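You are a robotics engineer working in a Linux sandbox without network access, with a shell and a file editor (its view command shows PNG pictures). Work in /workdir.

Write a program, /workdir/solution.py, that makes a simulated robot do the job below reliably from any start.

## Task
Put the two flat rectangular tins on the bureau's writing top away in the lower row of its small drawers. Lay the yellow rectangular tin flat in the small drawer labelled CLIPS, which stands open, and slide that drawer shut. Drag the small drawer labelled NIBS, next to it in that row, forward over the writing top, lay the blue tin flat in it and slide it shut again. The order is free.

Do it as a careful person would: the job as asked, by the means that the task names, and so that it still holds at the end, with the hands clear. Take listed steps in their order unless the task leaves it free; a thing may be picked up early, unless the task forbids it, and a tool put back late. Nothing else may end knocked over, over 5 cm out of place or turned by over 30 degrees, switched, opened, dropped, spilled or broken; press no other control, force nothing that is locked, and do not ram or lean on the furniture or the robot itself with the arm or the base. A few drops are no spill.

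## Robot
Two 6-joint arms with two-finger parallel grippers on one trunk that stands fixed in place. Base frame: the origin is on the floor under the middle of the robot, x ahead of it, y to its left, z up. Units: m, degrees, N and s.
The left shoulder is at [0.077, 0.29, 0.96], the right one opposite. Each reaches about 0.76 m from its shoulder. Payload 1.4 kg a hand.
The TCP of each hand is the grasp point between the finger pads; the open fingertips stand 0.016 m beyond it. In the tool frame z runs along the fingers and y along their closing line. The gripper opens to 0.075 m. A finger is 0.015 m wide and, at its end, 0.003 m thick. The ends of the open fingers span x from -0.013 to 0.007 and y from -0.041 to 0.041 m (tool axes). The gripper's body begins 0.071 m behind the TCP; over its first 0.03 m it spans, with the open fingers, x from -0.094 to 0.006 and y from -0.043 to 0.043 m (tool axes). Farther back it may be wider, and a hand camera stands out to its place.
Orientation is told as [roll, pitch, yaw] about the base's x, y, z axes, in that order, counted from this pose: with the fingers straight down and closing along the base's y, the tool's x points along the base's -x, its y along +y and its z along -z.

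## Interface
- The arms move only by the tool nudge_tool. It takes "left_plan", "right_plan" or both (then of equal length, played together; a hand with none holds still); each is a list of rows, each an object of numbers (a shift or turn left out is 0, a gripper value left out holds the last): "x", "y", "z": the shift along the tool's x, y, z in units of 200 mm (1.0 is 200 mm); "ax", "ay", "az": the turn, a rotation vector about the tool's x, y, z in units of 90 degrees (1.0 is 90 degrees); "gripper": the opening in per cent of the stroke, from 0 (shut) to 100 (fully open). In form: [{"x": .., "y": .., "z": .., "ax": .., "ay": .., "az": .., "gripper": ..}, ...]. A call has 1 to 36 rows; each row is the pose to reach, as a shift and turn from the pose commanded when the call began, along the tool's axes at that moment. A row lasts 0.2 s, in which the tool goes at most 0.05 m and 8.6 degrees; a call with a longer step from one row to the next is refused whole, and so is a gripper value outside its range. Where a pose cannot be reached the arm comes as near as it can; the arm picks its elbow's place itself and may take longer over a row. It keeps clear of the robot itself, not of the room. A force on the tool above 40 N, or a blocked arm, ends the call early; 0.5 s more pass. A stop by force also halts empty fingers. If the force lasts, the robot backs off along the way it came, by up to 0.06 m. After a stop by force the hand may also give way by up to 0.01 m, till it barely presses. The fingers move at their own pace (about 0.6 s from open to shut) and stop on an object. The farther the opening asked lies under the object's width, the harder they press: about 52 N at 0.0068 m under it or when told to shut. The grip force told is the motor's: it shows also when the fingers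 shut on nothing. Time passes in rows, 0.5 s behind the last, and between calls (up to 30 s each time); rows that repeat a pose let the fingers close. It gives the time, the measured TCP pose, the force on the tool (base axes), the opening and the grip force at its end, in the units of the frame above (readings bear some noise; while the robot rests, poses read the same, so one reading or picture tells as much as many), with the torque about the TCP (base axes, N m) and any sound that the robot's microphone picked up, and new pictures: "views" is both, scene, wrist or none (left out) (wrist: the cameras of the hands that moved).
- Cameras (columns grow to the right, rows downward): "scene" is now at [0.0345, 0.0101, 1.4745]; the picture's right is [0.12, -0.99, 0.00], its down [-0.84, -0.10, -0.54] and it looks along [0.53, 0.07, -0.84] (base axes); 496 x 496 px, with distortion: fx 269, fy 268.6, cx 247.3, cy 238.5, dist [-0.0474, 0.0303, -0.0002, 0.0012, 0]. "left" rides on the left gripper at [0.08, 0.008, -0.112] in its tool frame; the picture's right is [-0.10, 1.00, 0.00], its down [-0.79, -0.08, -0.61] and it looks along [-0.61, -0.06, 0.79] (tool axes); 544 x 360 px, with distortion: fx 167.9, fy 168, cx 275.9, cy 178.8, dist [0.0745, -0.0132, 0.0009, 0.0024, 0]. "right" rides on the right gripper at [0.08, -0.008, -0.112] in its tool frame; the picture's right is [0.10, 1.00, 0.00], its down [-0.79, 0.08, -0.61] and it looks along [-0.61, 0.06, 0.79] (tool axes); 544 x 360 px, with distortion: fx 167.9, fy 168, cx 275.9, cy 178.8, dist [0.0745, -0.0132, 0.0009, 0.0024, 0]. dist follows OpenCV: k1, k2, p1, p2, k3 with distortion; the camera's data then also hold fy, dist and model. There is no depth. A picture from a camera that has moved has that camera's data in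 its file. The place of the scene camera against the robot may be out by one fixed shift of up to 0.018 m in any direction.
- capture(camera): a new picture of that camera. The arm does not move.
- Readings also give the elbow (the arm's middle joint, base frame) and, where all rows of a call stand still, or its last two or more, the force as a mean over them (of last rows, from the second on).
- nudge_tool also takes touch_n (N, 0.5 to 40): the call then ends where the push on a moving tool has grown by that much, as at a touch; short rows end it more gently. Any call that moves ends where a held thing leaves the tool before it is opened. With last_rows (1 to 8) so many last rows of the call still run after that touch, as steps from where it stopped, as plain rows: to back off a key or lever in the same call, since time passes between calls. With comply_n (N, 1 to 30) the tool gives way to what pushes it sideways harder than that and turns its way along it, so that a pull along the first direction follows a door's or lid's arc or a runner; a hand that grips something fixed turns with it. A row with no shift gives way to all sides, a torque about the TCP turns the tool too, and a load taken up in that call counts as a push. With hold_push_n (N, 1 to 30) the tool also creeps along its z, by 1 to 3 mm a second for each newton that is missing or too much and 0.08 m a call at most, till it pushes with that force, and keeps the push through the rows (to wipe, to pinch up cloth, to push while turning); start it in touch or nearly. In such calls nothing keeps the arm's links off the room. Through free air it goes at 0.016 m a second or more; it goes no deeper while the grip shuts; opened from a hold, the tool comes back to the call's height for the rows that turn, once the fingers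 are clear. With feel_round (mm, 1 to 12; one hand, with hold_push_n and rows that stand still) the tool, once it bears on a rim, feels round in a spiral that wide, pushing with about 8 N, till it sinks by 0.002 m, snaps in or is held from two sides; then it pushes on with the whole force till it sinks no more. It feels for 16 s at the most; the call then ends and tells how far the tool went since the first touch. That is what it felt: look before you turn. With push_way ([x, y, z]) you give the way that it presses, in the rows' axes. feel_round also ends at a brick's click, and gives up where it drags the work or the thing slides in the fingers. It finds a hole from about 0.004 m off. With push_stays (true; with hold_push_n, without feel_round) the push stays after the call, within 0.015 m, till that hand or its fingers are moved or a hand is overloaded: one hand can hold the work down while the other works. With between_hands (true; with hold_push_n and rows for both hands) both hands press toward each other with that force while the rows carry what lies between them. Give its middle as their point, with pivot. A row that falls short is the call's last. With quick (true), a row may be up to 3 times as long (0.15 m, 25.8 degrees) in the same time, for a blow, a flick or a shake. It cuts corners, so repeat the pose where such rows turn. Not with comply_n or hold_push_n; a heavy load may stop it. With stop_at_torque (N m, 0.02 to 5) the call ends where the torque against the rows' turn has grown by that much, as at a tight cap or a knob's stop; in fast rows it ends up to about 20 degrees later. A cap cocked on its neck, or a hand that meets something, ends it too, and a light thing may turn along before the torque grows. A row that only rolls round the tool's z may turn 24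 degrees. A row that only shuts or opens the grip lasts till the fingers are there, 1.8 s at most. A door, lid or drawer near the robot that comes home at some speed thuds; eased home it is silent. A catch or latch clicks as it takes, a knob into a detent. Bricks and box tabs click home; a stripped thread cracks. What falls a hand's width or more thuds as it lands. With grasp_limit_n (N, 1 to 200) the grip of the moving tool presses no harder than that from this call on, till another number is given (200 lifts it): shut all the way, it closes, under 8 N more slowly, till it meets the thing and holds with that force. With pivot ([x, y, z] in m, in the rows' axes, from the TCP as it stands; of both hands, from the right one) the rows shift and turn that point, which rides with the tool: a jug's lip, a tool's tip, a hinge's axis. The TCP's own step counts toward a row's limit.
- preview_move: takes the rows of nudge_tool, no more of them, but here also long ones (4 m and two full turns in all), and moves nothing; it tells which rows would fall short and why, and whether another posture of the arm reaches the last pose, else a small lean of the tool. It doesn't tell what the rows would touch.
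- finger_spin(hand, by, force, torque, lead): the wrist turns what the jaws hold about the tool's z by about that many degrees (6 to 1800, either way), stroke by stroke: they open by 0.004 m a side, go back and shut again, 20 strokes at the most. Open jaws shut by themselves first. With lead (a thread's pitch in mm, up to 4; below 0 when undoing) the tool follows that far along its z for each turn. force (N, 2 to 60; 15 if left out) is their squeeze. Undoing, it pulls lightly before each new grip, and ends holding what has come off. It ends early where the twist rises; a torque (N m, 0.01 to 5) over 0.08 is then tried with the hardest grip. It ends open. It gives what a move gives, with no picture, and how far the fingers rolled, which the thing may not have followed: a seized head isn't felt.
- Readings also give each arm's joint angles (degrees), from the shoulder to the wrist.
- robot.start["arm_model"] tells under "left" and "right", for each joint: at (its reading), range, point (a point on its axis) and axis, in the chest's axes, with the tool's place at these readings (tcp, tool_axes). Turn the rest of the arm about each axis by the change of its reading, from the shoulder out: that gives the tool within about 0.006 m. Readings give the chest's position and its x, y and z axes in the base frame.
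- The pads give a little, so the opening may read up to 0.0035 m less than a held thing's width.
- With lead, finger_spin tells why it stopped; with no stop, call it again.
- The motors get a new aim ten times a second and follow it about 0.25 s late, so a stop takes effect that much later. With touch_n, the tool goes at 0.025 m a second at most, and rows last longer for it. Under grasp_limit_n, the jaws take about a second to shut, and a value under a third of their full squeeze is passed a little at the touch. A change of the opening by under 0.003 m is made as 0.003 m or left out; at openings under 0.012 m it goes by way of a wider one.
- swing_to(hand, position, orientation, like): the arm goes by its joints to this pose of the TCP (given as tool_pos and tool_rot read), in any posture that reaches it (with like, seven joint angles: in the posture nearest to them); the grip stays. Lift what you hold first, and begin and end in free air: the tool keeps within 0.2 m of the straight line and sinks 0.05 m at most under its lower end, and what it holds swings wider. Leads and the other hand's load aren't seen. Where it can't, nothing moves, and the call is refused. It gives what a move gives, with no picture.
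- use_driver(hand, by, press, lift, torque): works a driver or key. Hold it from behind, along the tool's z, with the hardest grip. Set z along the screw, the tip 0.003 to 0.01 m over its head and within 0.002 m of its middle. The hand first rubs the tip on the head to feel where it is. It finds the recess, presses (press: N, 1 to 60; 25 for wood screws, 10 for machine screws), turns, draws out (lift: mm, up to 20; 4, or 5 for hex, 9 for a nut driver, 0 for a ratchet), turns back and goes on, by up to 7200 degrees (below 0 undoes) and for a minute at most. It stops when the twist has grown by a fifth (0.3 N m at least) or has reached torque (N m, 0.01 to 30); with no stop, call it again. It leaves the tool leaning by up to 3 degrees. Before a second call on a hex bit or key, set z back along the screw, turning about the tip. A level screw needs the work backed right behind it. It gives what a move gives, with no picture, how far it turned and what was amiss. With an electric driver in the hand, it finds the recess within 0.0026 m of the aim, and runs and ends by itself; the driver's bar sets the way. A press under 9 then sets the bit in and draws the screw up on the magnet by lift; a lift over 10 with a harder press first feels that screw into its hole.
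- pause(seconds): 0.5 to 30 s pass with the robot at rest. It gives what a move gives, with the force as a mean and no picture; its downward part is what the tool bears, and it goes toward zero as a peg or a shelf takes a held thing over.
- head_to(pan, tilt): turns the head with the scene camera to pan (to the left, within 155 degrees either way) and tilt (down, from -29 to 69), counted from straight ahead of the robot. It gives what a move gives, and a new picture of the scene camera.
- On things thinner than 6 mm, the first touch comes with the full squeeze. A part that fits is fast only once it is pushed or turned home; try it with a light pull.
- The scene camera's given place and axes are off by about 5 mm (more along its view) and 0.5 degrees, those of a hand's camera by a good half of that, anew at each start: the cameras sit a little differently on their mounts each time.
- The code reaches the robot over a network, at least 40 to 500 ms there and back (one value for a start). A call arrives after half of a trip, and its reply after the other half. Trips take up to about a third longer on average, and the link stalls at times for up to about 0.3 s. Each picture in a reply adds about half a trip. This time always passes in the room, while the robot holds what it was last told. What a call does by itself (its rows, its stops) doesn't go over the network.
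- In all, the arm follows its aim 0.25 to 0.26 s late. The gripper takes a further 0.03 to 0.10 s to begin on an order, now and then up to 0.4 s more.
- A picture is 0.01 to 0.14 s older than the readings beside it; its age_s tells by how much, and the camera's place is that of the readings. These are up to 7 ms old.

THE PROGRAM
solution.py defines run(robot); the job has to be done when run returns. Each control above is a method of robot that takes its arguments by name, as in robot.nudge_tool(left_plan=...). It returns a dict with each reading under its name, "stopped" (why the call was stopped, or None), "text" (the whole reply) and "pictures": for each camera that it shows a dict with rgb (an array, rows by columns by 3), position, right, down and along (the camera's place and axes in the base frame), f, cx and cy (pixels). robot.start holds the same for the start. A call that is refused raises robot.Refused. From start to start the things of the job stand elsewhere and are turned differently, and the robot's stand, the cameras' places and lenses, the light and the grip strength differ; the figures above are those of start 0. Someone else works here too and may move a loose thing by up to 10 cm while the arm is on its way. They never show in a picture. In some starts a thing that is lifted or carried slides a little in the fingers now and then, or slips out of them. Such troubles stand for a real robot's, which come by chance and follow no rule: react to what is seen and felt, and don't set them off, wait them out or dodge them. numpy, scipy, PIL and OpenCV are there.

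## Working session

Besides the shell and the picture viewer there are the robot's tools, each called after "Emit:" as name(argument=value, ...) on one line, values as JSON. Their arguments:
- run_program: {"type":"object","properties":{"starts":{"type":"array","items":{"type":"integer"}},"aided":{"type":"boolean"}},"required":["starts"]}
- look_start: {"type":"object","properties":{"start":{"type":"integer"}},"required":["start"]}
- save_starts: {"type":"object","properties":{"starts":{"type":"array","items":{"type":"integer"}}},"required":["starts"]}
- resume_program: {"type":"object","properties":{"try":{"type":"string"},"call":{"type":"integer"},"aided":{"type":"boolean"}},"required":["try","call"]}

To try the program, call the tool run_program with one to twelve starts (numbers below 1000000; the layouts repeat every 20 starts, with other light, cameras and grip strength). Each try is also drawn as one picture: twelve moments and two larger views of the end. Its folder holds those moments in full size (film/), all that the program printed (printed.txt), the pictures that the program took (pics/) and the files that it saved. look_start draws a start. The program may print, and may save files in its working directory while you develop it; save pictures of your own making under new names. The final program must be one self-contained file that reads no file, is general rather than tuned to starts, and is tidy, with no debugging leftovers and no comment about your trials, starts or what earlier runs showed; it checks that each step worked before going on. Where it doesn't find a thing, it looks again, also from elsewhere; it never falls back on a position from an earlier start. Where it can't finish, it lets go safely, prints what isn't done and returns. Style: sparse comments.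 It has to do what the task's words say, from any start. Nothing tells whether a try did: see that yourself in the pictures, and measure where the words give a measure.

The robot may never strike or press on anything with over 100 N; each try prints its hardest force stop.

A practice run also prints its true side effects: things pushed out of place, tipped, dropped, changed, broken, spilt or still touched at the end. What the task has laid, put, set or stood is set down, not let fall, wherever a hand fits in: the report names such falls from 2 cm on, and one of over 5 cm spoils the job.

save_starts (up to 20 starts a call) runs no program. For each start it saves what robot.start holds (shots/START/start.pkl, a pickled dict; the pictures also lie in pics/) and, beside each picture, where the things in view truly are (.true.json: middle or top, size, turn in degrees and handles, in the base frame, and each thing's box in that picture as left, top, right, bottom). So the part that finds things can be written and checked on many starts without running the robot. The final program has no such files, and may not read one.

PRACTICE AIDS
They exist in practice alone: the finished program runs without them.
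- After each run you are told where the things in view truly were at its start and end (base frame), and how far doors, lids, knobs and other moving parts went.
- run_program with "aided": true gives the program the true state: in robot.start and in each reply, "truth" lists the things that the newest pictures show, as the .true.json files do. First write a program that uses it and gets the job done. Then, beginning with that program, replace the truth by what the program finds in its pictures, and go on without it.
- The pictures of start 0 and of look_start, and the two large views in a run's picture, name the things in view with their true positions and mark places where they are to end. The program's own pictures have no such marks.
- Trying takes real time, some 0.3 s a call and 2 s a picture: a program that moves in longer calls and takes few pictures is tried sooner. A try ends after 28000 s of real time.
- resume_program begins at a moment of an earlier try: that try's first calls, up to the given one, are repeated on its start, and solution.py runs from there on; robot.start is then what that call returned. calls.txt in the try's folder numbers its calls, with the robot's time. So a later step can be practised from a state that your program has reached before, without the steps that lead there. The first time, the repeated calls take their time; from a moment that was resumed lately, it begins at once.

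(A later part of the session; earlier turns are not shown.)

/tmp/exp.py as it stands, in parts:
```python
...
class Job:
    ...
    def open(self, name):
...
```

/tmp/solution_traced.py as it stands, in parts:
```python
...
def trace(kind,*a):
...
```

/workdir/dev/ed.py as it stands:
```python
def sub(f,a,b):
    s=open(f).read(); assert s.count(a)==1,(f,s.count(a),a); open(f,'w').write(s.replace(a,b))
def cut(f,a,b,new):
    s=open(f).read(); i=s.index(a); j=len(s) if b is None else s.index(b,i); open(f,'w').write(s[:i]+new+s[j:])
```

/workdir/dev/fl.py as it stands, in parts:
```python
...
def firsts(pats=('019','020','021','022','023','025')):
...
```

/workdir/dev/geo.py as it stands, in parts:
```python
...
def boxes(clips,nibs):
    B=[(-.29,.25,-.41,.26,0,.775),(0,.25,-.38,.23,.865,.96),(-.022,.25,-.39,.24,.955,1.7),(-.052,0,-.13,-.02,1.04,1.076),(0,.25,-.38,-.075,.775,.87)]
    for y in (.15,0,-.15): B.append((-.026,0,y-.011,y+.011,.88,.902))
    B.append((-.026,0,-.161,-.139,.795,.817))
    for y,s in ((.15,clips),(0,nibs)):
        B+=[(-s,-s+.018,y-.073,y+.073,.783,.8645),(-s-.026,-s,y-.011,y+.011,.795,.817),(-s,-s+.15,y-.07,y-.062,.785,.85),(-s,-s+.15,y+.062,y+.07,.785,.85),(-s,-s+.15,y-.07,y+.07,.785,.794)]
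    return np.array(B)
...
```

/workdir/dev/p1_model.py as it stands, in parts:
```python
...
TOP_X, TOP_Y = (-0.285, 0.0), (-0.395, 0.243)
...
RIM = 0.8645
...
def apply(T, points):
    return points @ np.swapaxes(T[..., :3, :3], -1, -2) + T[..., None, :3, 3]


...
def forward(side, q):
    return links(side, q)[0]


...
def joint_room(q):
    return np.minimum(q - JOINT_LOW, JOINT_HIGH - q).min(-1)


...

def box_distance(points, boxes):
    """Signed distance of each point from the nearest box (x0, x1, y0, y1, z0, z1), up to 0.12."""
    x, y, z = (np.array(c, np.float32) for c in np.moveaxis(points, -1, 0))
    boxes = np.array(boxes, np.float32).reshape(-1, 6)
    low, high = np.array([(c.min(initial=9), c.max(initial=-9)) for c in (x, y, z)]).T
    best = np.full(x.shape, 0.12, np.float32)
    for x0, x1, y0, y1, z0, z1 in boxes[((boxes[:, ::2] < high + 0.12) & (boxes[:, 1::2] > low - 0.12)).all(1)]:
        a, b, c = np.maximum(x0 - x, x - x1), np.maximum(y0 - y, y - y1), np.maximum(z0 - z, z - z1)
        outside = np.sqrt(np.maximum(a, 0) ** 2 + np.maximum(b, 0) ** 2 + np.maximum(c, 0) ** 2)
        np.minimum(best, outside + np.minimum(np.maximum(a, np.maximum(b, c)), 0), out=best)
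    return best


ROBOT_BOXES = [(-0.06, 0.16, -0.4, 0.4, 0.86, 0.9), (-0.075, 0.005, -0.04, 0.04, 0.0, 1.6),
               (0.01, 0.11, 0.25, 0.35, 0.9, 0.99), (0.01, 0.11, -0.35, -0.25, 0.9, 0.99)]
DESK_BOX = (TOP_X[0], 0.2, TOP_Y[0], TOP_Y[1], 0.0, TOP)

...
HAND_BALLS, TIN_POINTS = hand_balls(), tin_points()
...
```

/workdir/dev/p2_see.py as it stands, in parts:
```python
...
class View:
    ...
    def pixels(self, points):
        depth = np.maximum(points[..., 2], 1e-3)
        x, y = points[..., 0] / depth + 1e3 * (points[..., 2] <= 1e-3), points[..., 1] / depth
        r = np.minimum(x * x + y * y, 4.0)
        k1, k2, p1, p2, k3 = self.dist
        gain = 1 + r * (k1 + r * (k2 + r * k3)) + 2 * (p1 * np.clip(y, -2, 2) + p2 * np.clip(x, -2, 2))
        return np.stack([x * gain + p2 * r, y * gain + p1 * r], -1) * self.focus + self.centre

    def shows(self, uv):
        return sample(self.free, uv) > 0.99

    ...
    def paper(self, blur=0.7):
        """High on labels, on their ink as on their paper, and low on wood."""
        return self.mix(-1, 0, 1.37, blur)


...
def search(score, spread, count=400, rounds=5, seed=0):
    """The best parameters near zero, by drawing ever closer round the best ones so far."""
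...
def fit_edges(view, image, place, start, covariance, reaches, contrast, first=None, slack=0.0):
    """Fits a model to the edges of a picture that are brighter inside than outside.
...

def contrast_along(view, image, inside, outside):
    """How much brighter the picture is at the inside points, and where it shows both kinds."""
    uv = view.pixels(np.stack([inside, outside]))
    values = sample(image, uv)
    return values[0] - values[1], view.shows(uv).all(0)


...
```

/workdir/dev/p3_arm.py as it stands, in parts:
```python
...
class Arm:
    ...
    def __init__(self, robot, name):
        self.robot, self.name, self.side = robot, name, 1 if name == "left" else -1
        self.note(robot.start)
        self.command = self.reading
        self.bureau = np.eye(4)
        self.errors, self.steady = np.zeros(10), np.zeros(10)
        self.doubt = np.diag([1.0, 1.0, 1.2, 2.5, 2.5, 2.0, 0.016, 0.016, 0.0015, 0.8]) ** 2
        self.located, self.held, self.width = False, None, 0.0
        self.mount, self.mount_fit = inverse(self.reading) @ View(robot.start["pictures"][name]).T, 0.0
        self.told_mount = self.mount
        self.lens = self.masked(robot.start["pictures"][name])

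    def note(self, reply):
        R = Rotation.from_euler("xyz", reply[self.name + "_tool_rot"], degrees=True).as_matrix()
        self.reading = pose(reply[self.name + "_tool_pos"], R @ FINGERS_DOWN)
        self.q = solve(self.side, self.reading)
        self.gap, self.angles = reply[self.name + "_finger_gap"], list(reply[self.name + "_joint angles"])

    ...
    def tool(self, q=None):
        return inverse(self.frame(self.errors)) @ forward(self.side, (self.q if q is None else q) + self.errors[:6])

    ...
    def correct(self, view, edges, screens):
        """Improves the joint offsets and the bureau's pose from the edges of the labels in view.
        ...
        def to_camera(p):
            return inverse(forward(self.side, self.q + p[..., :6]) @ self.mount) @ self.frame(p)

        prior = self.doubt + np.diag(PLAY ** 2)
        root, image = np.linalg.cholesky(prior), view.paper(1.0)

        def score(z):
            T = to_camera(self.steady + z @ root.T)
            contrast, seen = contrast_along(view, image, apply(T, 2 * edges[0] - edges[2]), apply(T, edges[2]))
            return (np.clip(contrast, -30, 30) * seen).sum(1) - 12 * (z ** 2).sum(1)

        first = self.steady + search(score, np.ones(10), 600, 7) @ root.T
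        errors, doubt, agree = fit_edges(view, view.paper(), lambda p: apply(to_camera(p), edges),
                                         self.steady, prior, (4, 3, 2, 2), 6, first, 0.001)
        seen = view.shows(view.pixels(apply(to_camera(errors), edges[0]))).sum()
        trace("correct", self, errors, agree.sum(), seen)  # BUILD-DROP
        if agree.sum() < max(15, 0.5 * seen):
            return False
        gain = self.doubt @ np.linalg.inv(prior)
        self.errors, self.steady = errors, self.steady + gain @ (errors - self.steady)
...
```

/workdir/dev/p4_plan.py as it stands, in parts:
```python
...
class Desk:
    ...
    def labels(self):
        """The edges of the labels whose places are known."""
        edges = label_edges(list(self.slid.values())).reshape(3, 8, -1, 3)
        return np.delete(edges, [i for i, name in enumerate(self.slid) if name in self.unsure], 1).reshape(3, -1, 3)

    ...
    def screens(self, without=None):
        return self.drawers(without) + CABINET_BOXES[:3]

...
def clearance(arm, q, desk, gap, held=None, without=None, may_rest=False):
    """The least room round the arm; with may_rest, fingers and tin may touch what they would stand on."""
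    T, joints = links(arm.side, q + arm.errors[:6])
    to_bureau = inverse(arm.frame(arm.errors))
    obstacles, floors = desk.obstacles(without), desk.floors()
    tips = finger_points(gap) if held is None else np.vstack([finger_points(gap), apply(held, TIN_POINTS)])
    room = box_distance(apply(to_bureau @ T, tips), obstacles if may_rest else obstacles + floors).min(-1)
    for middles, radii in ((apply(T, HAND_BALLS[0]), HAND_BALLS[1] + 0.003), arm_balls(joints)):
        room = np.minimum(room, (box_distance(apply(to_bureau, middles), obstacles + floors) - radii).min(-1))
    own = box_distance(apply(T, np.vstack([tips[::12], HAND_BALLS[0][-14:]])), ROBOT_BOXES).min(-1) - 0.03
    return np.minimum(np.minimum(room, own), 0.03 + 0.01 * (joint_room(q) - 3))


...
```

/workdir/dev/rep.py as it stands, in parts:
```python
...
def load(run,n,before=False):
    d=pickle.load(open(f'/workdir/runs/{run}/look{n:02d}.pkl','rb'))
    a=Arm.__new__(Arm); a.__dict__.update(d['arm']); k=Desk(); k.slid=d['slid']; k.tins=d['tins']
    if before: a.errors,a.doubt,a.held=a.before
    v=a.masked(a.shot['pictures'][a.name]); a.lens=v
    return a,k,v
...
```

```bash
cd /workdir/dev; mkdir -p bak6; cp p*.py bak6/; python3 - <<'E'
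from ed import *
# own body
sub('p1_model.py','''DESK_BOX = (TOP_X[0]''','''# The robot keeps a ball round each hand clear of the plate that its arms stand on.
PLATE_BOX, GUARD_MIDDLE, GUARD_RADIUS = (-0.06, 0.161, -0.433, 0.433, 0.7, 0.781), np.array([[-0.047, 0, -0.095]]), 0.127
DESK_BOX = (TOP_X[0]''')
sub('p4_plan.py','''    own = box_distance(apply(T, np.vstack([tips[::12], HAND_BALLS[0][-14:]])), ROBOT_BOXES).min(-1) - 0.03
    return np.minimum(np.minimum(room, own), 0.03 + 0.01 * (joint_room(q) - 3))
''','''    limits = [room, 0.03 + 0.01 * (joint_room(q) - 3),
              box_distance(apply(T, np.vstack([tips[::12], HAND_BALLS[0][-14:]])), ROBOT_BOXES).min(-1) - 0.03,
              box_distance(apply(forward(arm.side, q), GUARD_MIDDLE), [PLATE_BOX], 0.2)[..., 0] - GUARD_RADIUS]
    return np.min(limits + [0.002 * (abs(q - shunned).max(-1) - 10) for shunned in arm.shunned], 0)
''')
sub('p1_model.py','''def box_distance(points, boxes):
    """Signed distance of each point from the nearest box (x0, x1, y0, y1, z0, z1), up to 0.12."""''','''def box_distance(points, boxes, most=0.12):
    """Signed distance of each point from the nearest box (x0, x1, y0, y1, z0, z1), up to most."""''')
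sub('p1_model.py','np.full(x.shape, 0.12, np.float32)','np.full(x.shape, most, np.float32)')
sub('p1_model.py','(boxes[:, ::2] < high + 0.12) & (boxes[:, 1::2] > low - 0.12)','(boxes[:, ::2] < high + most) & (boxes[:, 1::2] > low - most)')
# arm state
sub('p3_arm.py','''        self.errors, self.steady = np.zeros(10), np.zeros(10)
        self.doubt = np.diag([1.0, 1.0, 1.2, 2.5, 2.5, 2.0, 0.016, 0.016, 0.0015, 0.8]) ** 2
        self.located, self.held, self.width = False, None, 0.0
''','''        self.forget()
        self.errors, self.held, self.width = self.steady, None, 0.0
        self.failed, self.shunned = [], []
''')
sub('p3_arm.py','''    def note(self, reply):''','''    def forget(self):
        self.steady, self.located = np.zeros(10), False
        self.doubt = np.diag([1.0, 1.0, 1.2, 3.0, 3.0, 3.5, 0.016, 0.016, 0.0015, 0.8]) ** 2

    def fails_at(self, q):
        """A joint pose at which things go wrong twice is shunned from then on."""
        if any(abs(q - earlier).max() < 6 for earlier in self.failed):
            self.shunned.append(q)
        self.failed.append(q)

    def note(self, reply):''')
cut('p3_arm.py','''        first = self.steady + search(score''',None,'''        def fit(seed):
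            first = self.steady + search(score, np.ones(10), 600 if self.located else 2000, 7, seed) @ root.T
            return fit_edges(view, view.paper(), lambda p: apply(to_camera(p), edges),
                             self.steady, prior, (4, 3, 2, 2), 6, first, 0.001)

        errors, doubt, agree = max(map(fit, range(1 if self.located else 4)), key=lambda result: result[2].sum())
        seen = view.shows(view.pixels(apply(to_camera(errors), edges[0]))).sum()
        trace("correct", self, errors, agree.sum(), seen)  # BUILD-DROP
        if self.held is None and seen > 35 and agree.sum() < 0.22 * seen:
            self.forget()
        if agree.sum() < max(15, 0.5 * seen) or not (self.located or spans_all_labels(edges[0, agree])):
            return False
        gain = self.doubt @ np.linalg.inv(prior)
        self.errors, self.steady = errors, self.steady + gain @ (errors - self.steady)
        self.doubt, self.located = self.doubt - gain @ (prior - doubt) @ gain.T, True
        return True
''')
sub('p2_see.py','''def contrast_along(''','''def spans_all_labels(points):
    """Whether points on the labels lie in both rows and both outer columns, so that none is mistaken for another."""
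    _, y, z = points.T
    return min(part.sum() for part in (y > 0.075, y < -0.225, z > RIM, z < RIM)) >= 10 and len(points) >= 60


def contrast_along(''')
E
tail -45 p3_arm.py
cat > ff.py <<'E'
from rep import *
import time
F=pickle.load(open('/tmp/firsts.pkl','rb'))
scale=float(sys.argv[1]); reps=int(sys.argv[2]); rng=np.random.default_rng(1)
sd=np.array([.6,.3,.4,2.2,2.2,2.8,.012,.012,.0007,.4])*scale
res=[];t0=time.time()
for run,first,last in F:
    for name,n in first.items():
        a,d,v=load(run,n); true=a.errors.copy(); T0=a.tool(); s=''
        if (run,n)==('025_start103',20):
            a.forget(); a.errors=a.steady; print('103:',a.correct(v,d.labels(),d.screens()),a.errors*([1]*6+[1000]*3+[1])); continue
        for r in range(reps):
            a.forget(); a.steady=true*(r>0)+(r>0)*rng.normal(size=10)*sd; a.errors=a.steady
            ok=a.correct(v,d.labels(),d.screens())
            e=np.linalg.norm((a.tool()-T0)[:3,3])
            c='-' if not ok else '.' if e<0.012 else 'X(%d)'%(e*1000); s+=c; res.append(c[0])
        print(run,name,n,s,end=' | ')
print(); print({c:res.count(c) for c in set(res)},(time.time()-t0)/len(res))
E
python3 ff.py 1.3 5
```

```text
        return self.masked(picture)

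    def masked(self, picture):
        self.calibrate(picture)
        view = View(picture)
        blank_out(view, [apply(inverse(self.mount), part) for part in hand_outline(self.gap)], 3)
        return view

    def correct(self, view, edges, screens):
        """Improves the joint offsets and the bureau's pose from the edges of the labels in view.

        The offsets are a steady part plus some play that differs from look to look.
        """
        camera = self.tool() @ self.mount
        edges = edges[:, ~hidden(camera[:3, 3], edges[0], screens)]
        if view.shows(view.pixels(apply(inverse(camera), edges[0]))).sum() < 15:
            return False

        def to_camera(p):
            return inverse(forward(self.side, self.q + p[..., :6]) @ self.mount) @ self.frame(p)

        prior = self.doubt + np.diag(PLAY ** 2)
        root, image = np.linalg.cholesky(prior), view.paper(1.0)

        def score(z):
            T = to_camera(self.steady + z @ root.T)
            contrast, seen = contrast_along(view, image, apply(T, 2 * edges[0] - edges[2]), apply(T, edges[2]))
            return (np.clip(contrast, -30, 30) * seen).sum(1) - 12 * (z ** 2).sum(1)

        def fit(seed):
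            first = self.steady + search(score, np.ones(10), 600 if self.located else 2000, 7, seed) @ root.T
            return fit_edges(view, view.paper(), lambda p: apply(to_camera(p), edges),
                             self.steady, prior, (4, 3, 2, 2), 6, first, 0.001)

        errors, doubt, agree = max(map(fit, range(1 if self.located else 4)), key=lambda result: result[2].sum())
        seen = view.shows(view.pixels(apply(to_camera(errors), edges[0]))).sum()
        trace("correct", self, errors, agree.sum(), seen)  # BUILD-DROP
        if self.held is None and seen > 35 and agree.sum() < 0.22 * seen:
            self.forget()
        if agree.sum() < max(15, 0.5 * seen) or not (self.located or spans_all_labels(edges[0, agree])):
            return False
        gain = self.doubt @ np.linalg.inv(prior)
        self.errors, self.steady = errors, self.steady + gain @ (errors - self.steady)
        self.doubt, self.located = self.doubt - gain @ (prior - doubt) @ gain.T, True
        return True
Still running in the background as job /tmp/bash_jobs.1000/ff620c71c77c (pid 9596).
```

```bash
cat /tmp/bash_jobs.1000/ff620c71c77c/stdout | tail -90; cat /tmp/bash_jobs.1000/ff620c71c77c/stderr | tail; cd /workdir/dev; wc p*.py; ls
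```

```text
        return self.masked(picture)

    def masked(self, picture):
        self.calibrate(picture)
        view = View(picture)
        blank_out(view, [apply(inverse(self.mount), part) for part in hand_outline(self.gap)], 3)
        return view

    def correct(self, view, edges, screens):
        """Improves the joint offsets and the bureau's pose from the edges of the labels in view.

        The offsets are a steady part plus some play that differs from look to look.
        """
        camera = self.tool() @ self.mount
        edges = edges[:, ~hidden(camera[:3, 3], edges[0], screens)]
        if view.shows(view.pixels(apply(inverse(camera), edges[0]))).sum() < 15:
            return False

        def to_camera(p):
            return inverse(forward(self.side, self.q + p[..., :6]) @ self.mount) @ self.frame(p)

        prior = self.doubt + np.diag(PLAY ** 2)
        root, image = np.linalg.cholesky(prior), view.paper(1.0)

        def score(z):
            T = to_camera(self.steady + z @ root.T)
            contrast, seen = contrast_along(view, image, apply(T, 2 * edges[0] - edges[2]), apply(T, edges[2]))
            return (np.clip(contrast, -30, 30) * seen).sum(1) - 12 * (z ** 2).sum(1)

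        def fit(seed):
            first = self.steady + search(score, np.ones(10), 600 if self.located else 2000, 7, seed) @ root.T
            return fit_edges(view, view.paper(), lambda p: apply(to_camera(p), edges),
                             self.steady, prior, (4, 3, 2, 2), 6, first, 0.001)

        errors, doubt, agree = max(map(fit, range(1 if self.located else 4)), key=lambda result: result[2].sum())
        seen = view.shows(view.pixels(apply(to_camera(errors), edges[0]))).sum()
        trace("correct", self, errors, agree.sum(), seen)  # BUILD-DROP
        if self.held is None and seen > 35 and agree.sum() < 0.22 * seen:
            self.forget()
        if agree.sum() < max(15, 0.5 * seen) or not (self.located or spans_all_labels(edges[0, agree])):
            return False
        gain = self.doubt @ np.linalg.inv(prior)
        self.errors, self.steady = errors, self.steady + gain @ (errors - self.steady)
        self.doubt, self.located = self.doubt - gain @ (prior - doubt) @ gain.T, True
        return True
020_start1 right 1 ..... | 020_start15 left 1 ..... | 020_start15 right 24 ..... | 020_start2 right 1 ----- | 020_start3 right 1 ..... | 020_start3 left 2 ----- | 020_start5 right 1 ..... | 020_start5 left 2 ..... | 020_start6 right 1 ..... | 021_start24 left 1 ..... | 021_start24 right 19 ..... | 021_start27 right 1 ..... | 021_start28 right 1 ..... | 021_start29 left 1 ..... | 021_start29 right 23 ..... | 021_start30 left 1 ..... | 021_start30 right 18 ..... | 021_start31 left 1 ..... | 021_start33 left 1 ----- | 021_start33 right 12 ..... | 021_start34 right 1 ----- | 021_start36 left 1 ..... | 021_start36 right 19 ..... | 021_start37 left 1 ..... | 021_start37 right 19 ..... | 021_start38 right 1 ..... | 021_start38 left 8 ..... | 021_start40 right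 1 ..... | 021_start40 left 8 ..... | 022_start30 left 1 ..... | 022_start30 right 19 ..... | 022_start41 right 1 ..... | 022_start50 left 1 ----- | 022_start50 right 19 ..... | 022_start52 right 1 ..... | 022_start52 left 2 ..... | 022_start53 right 1 ..... | 022_start53 left 2 ..... | 022_start59 right 1 ..... | 022_start60 left 1 ..... | 022_start60 right 19 ..... | 022_start61 right 1 ..... | 023_start59 right 1 ..... | 023_start63 right 1 ..... | 023_start63 left 2 ..... | 023_start64 right 1 ..... | 023_start64 left 2 ..... | 023_start67 right 1 ..... | 023_start68 right 1 ..... | 023_start76 left 1 ..... | 023_start76 right 19 ..... | 023_start77 left 1 ..... | 023_start77 right 19 ..... | 023_start78 left 1 ..... | 023_start78 right 25 ..... | 023_start79 right 1 ..... | 023_start88 right 1 ..... | 025_start102 right 1 ..... | 025_start103 left 1 ..... | 103: False [0. 0. 0. 0. 0. 0. 0. 0. 0. 0.]
025_start106 right 1 ..... | 
{'.': 275, '-': 25} 1.9807222692171733
  249  1519 10304 p1_model.py
  344  2550 18856 p2_see.py
  194  1049  9891 p3_arm.py
  277  1733 13458 p4_plan.py
  508  2770 25564 p5_job.py
   19    60   913 pb.py
   17    31   829 pb2.py
   13    32  1062 pb3.py
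   19    40  1034 pb4.py
 1640  9784 81911 total
__pycache__
a1.py
a10.py
a2.py
a3.py
a4.py
a5.py
a6.py
a7.py
a8.py
a9.py
b1.py
bak3
bak4
bak5
bak6
build.py
c1.py
c10.py
c2.py
c3.py
c4.py
c5.py
c6.py
c7.py
c8.py
c9.py
cams.pkl
d1.py
d2.py
e1.py
e2.py
ed.py
f1.py
f2.py
f3.py
f4.py
feat.pkl
ff.py
fl.py
g1.pkl
g1.py
g2.py
g3.py
g4.py
g5.py
g6.py
g7.py
g8.py
geo.py
h1.py
h2.py
h3.py
h4.py
i1.py
i2.py
i3.py
ins.py
j1.py
k1.py
k2.py
k2.sh
key.sh
loc.pkl
mc.py
mont.py
mv.py
old_p2_edges.txt
p1_model.py
p2_see.py
p3_arm.py
p4_plan.py
p5_job.py
pb.py
pb2.py
pb3.py
pb4.py
rep.py
t1.py
tinset.pkl
tr.sh
tracing.py
u.py
```

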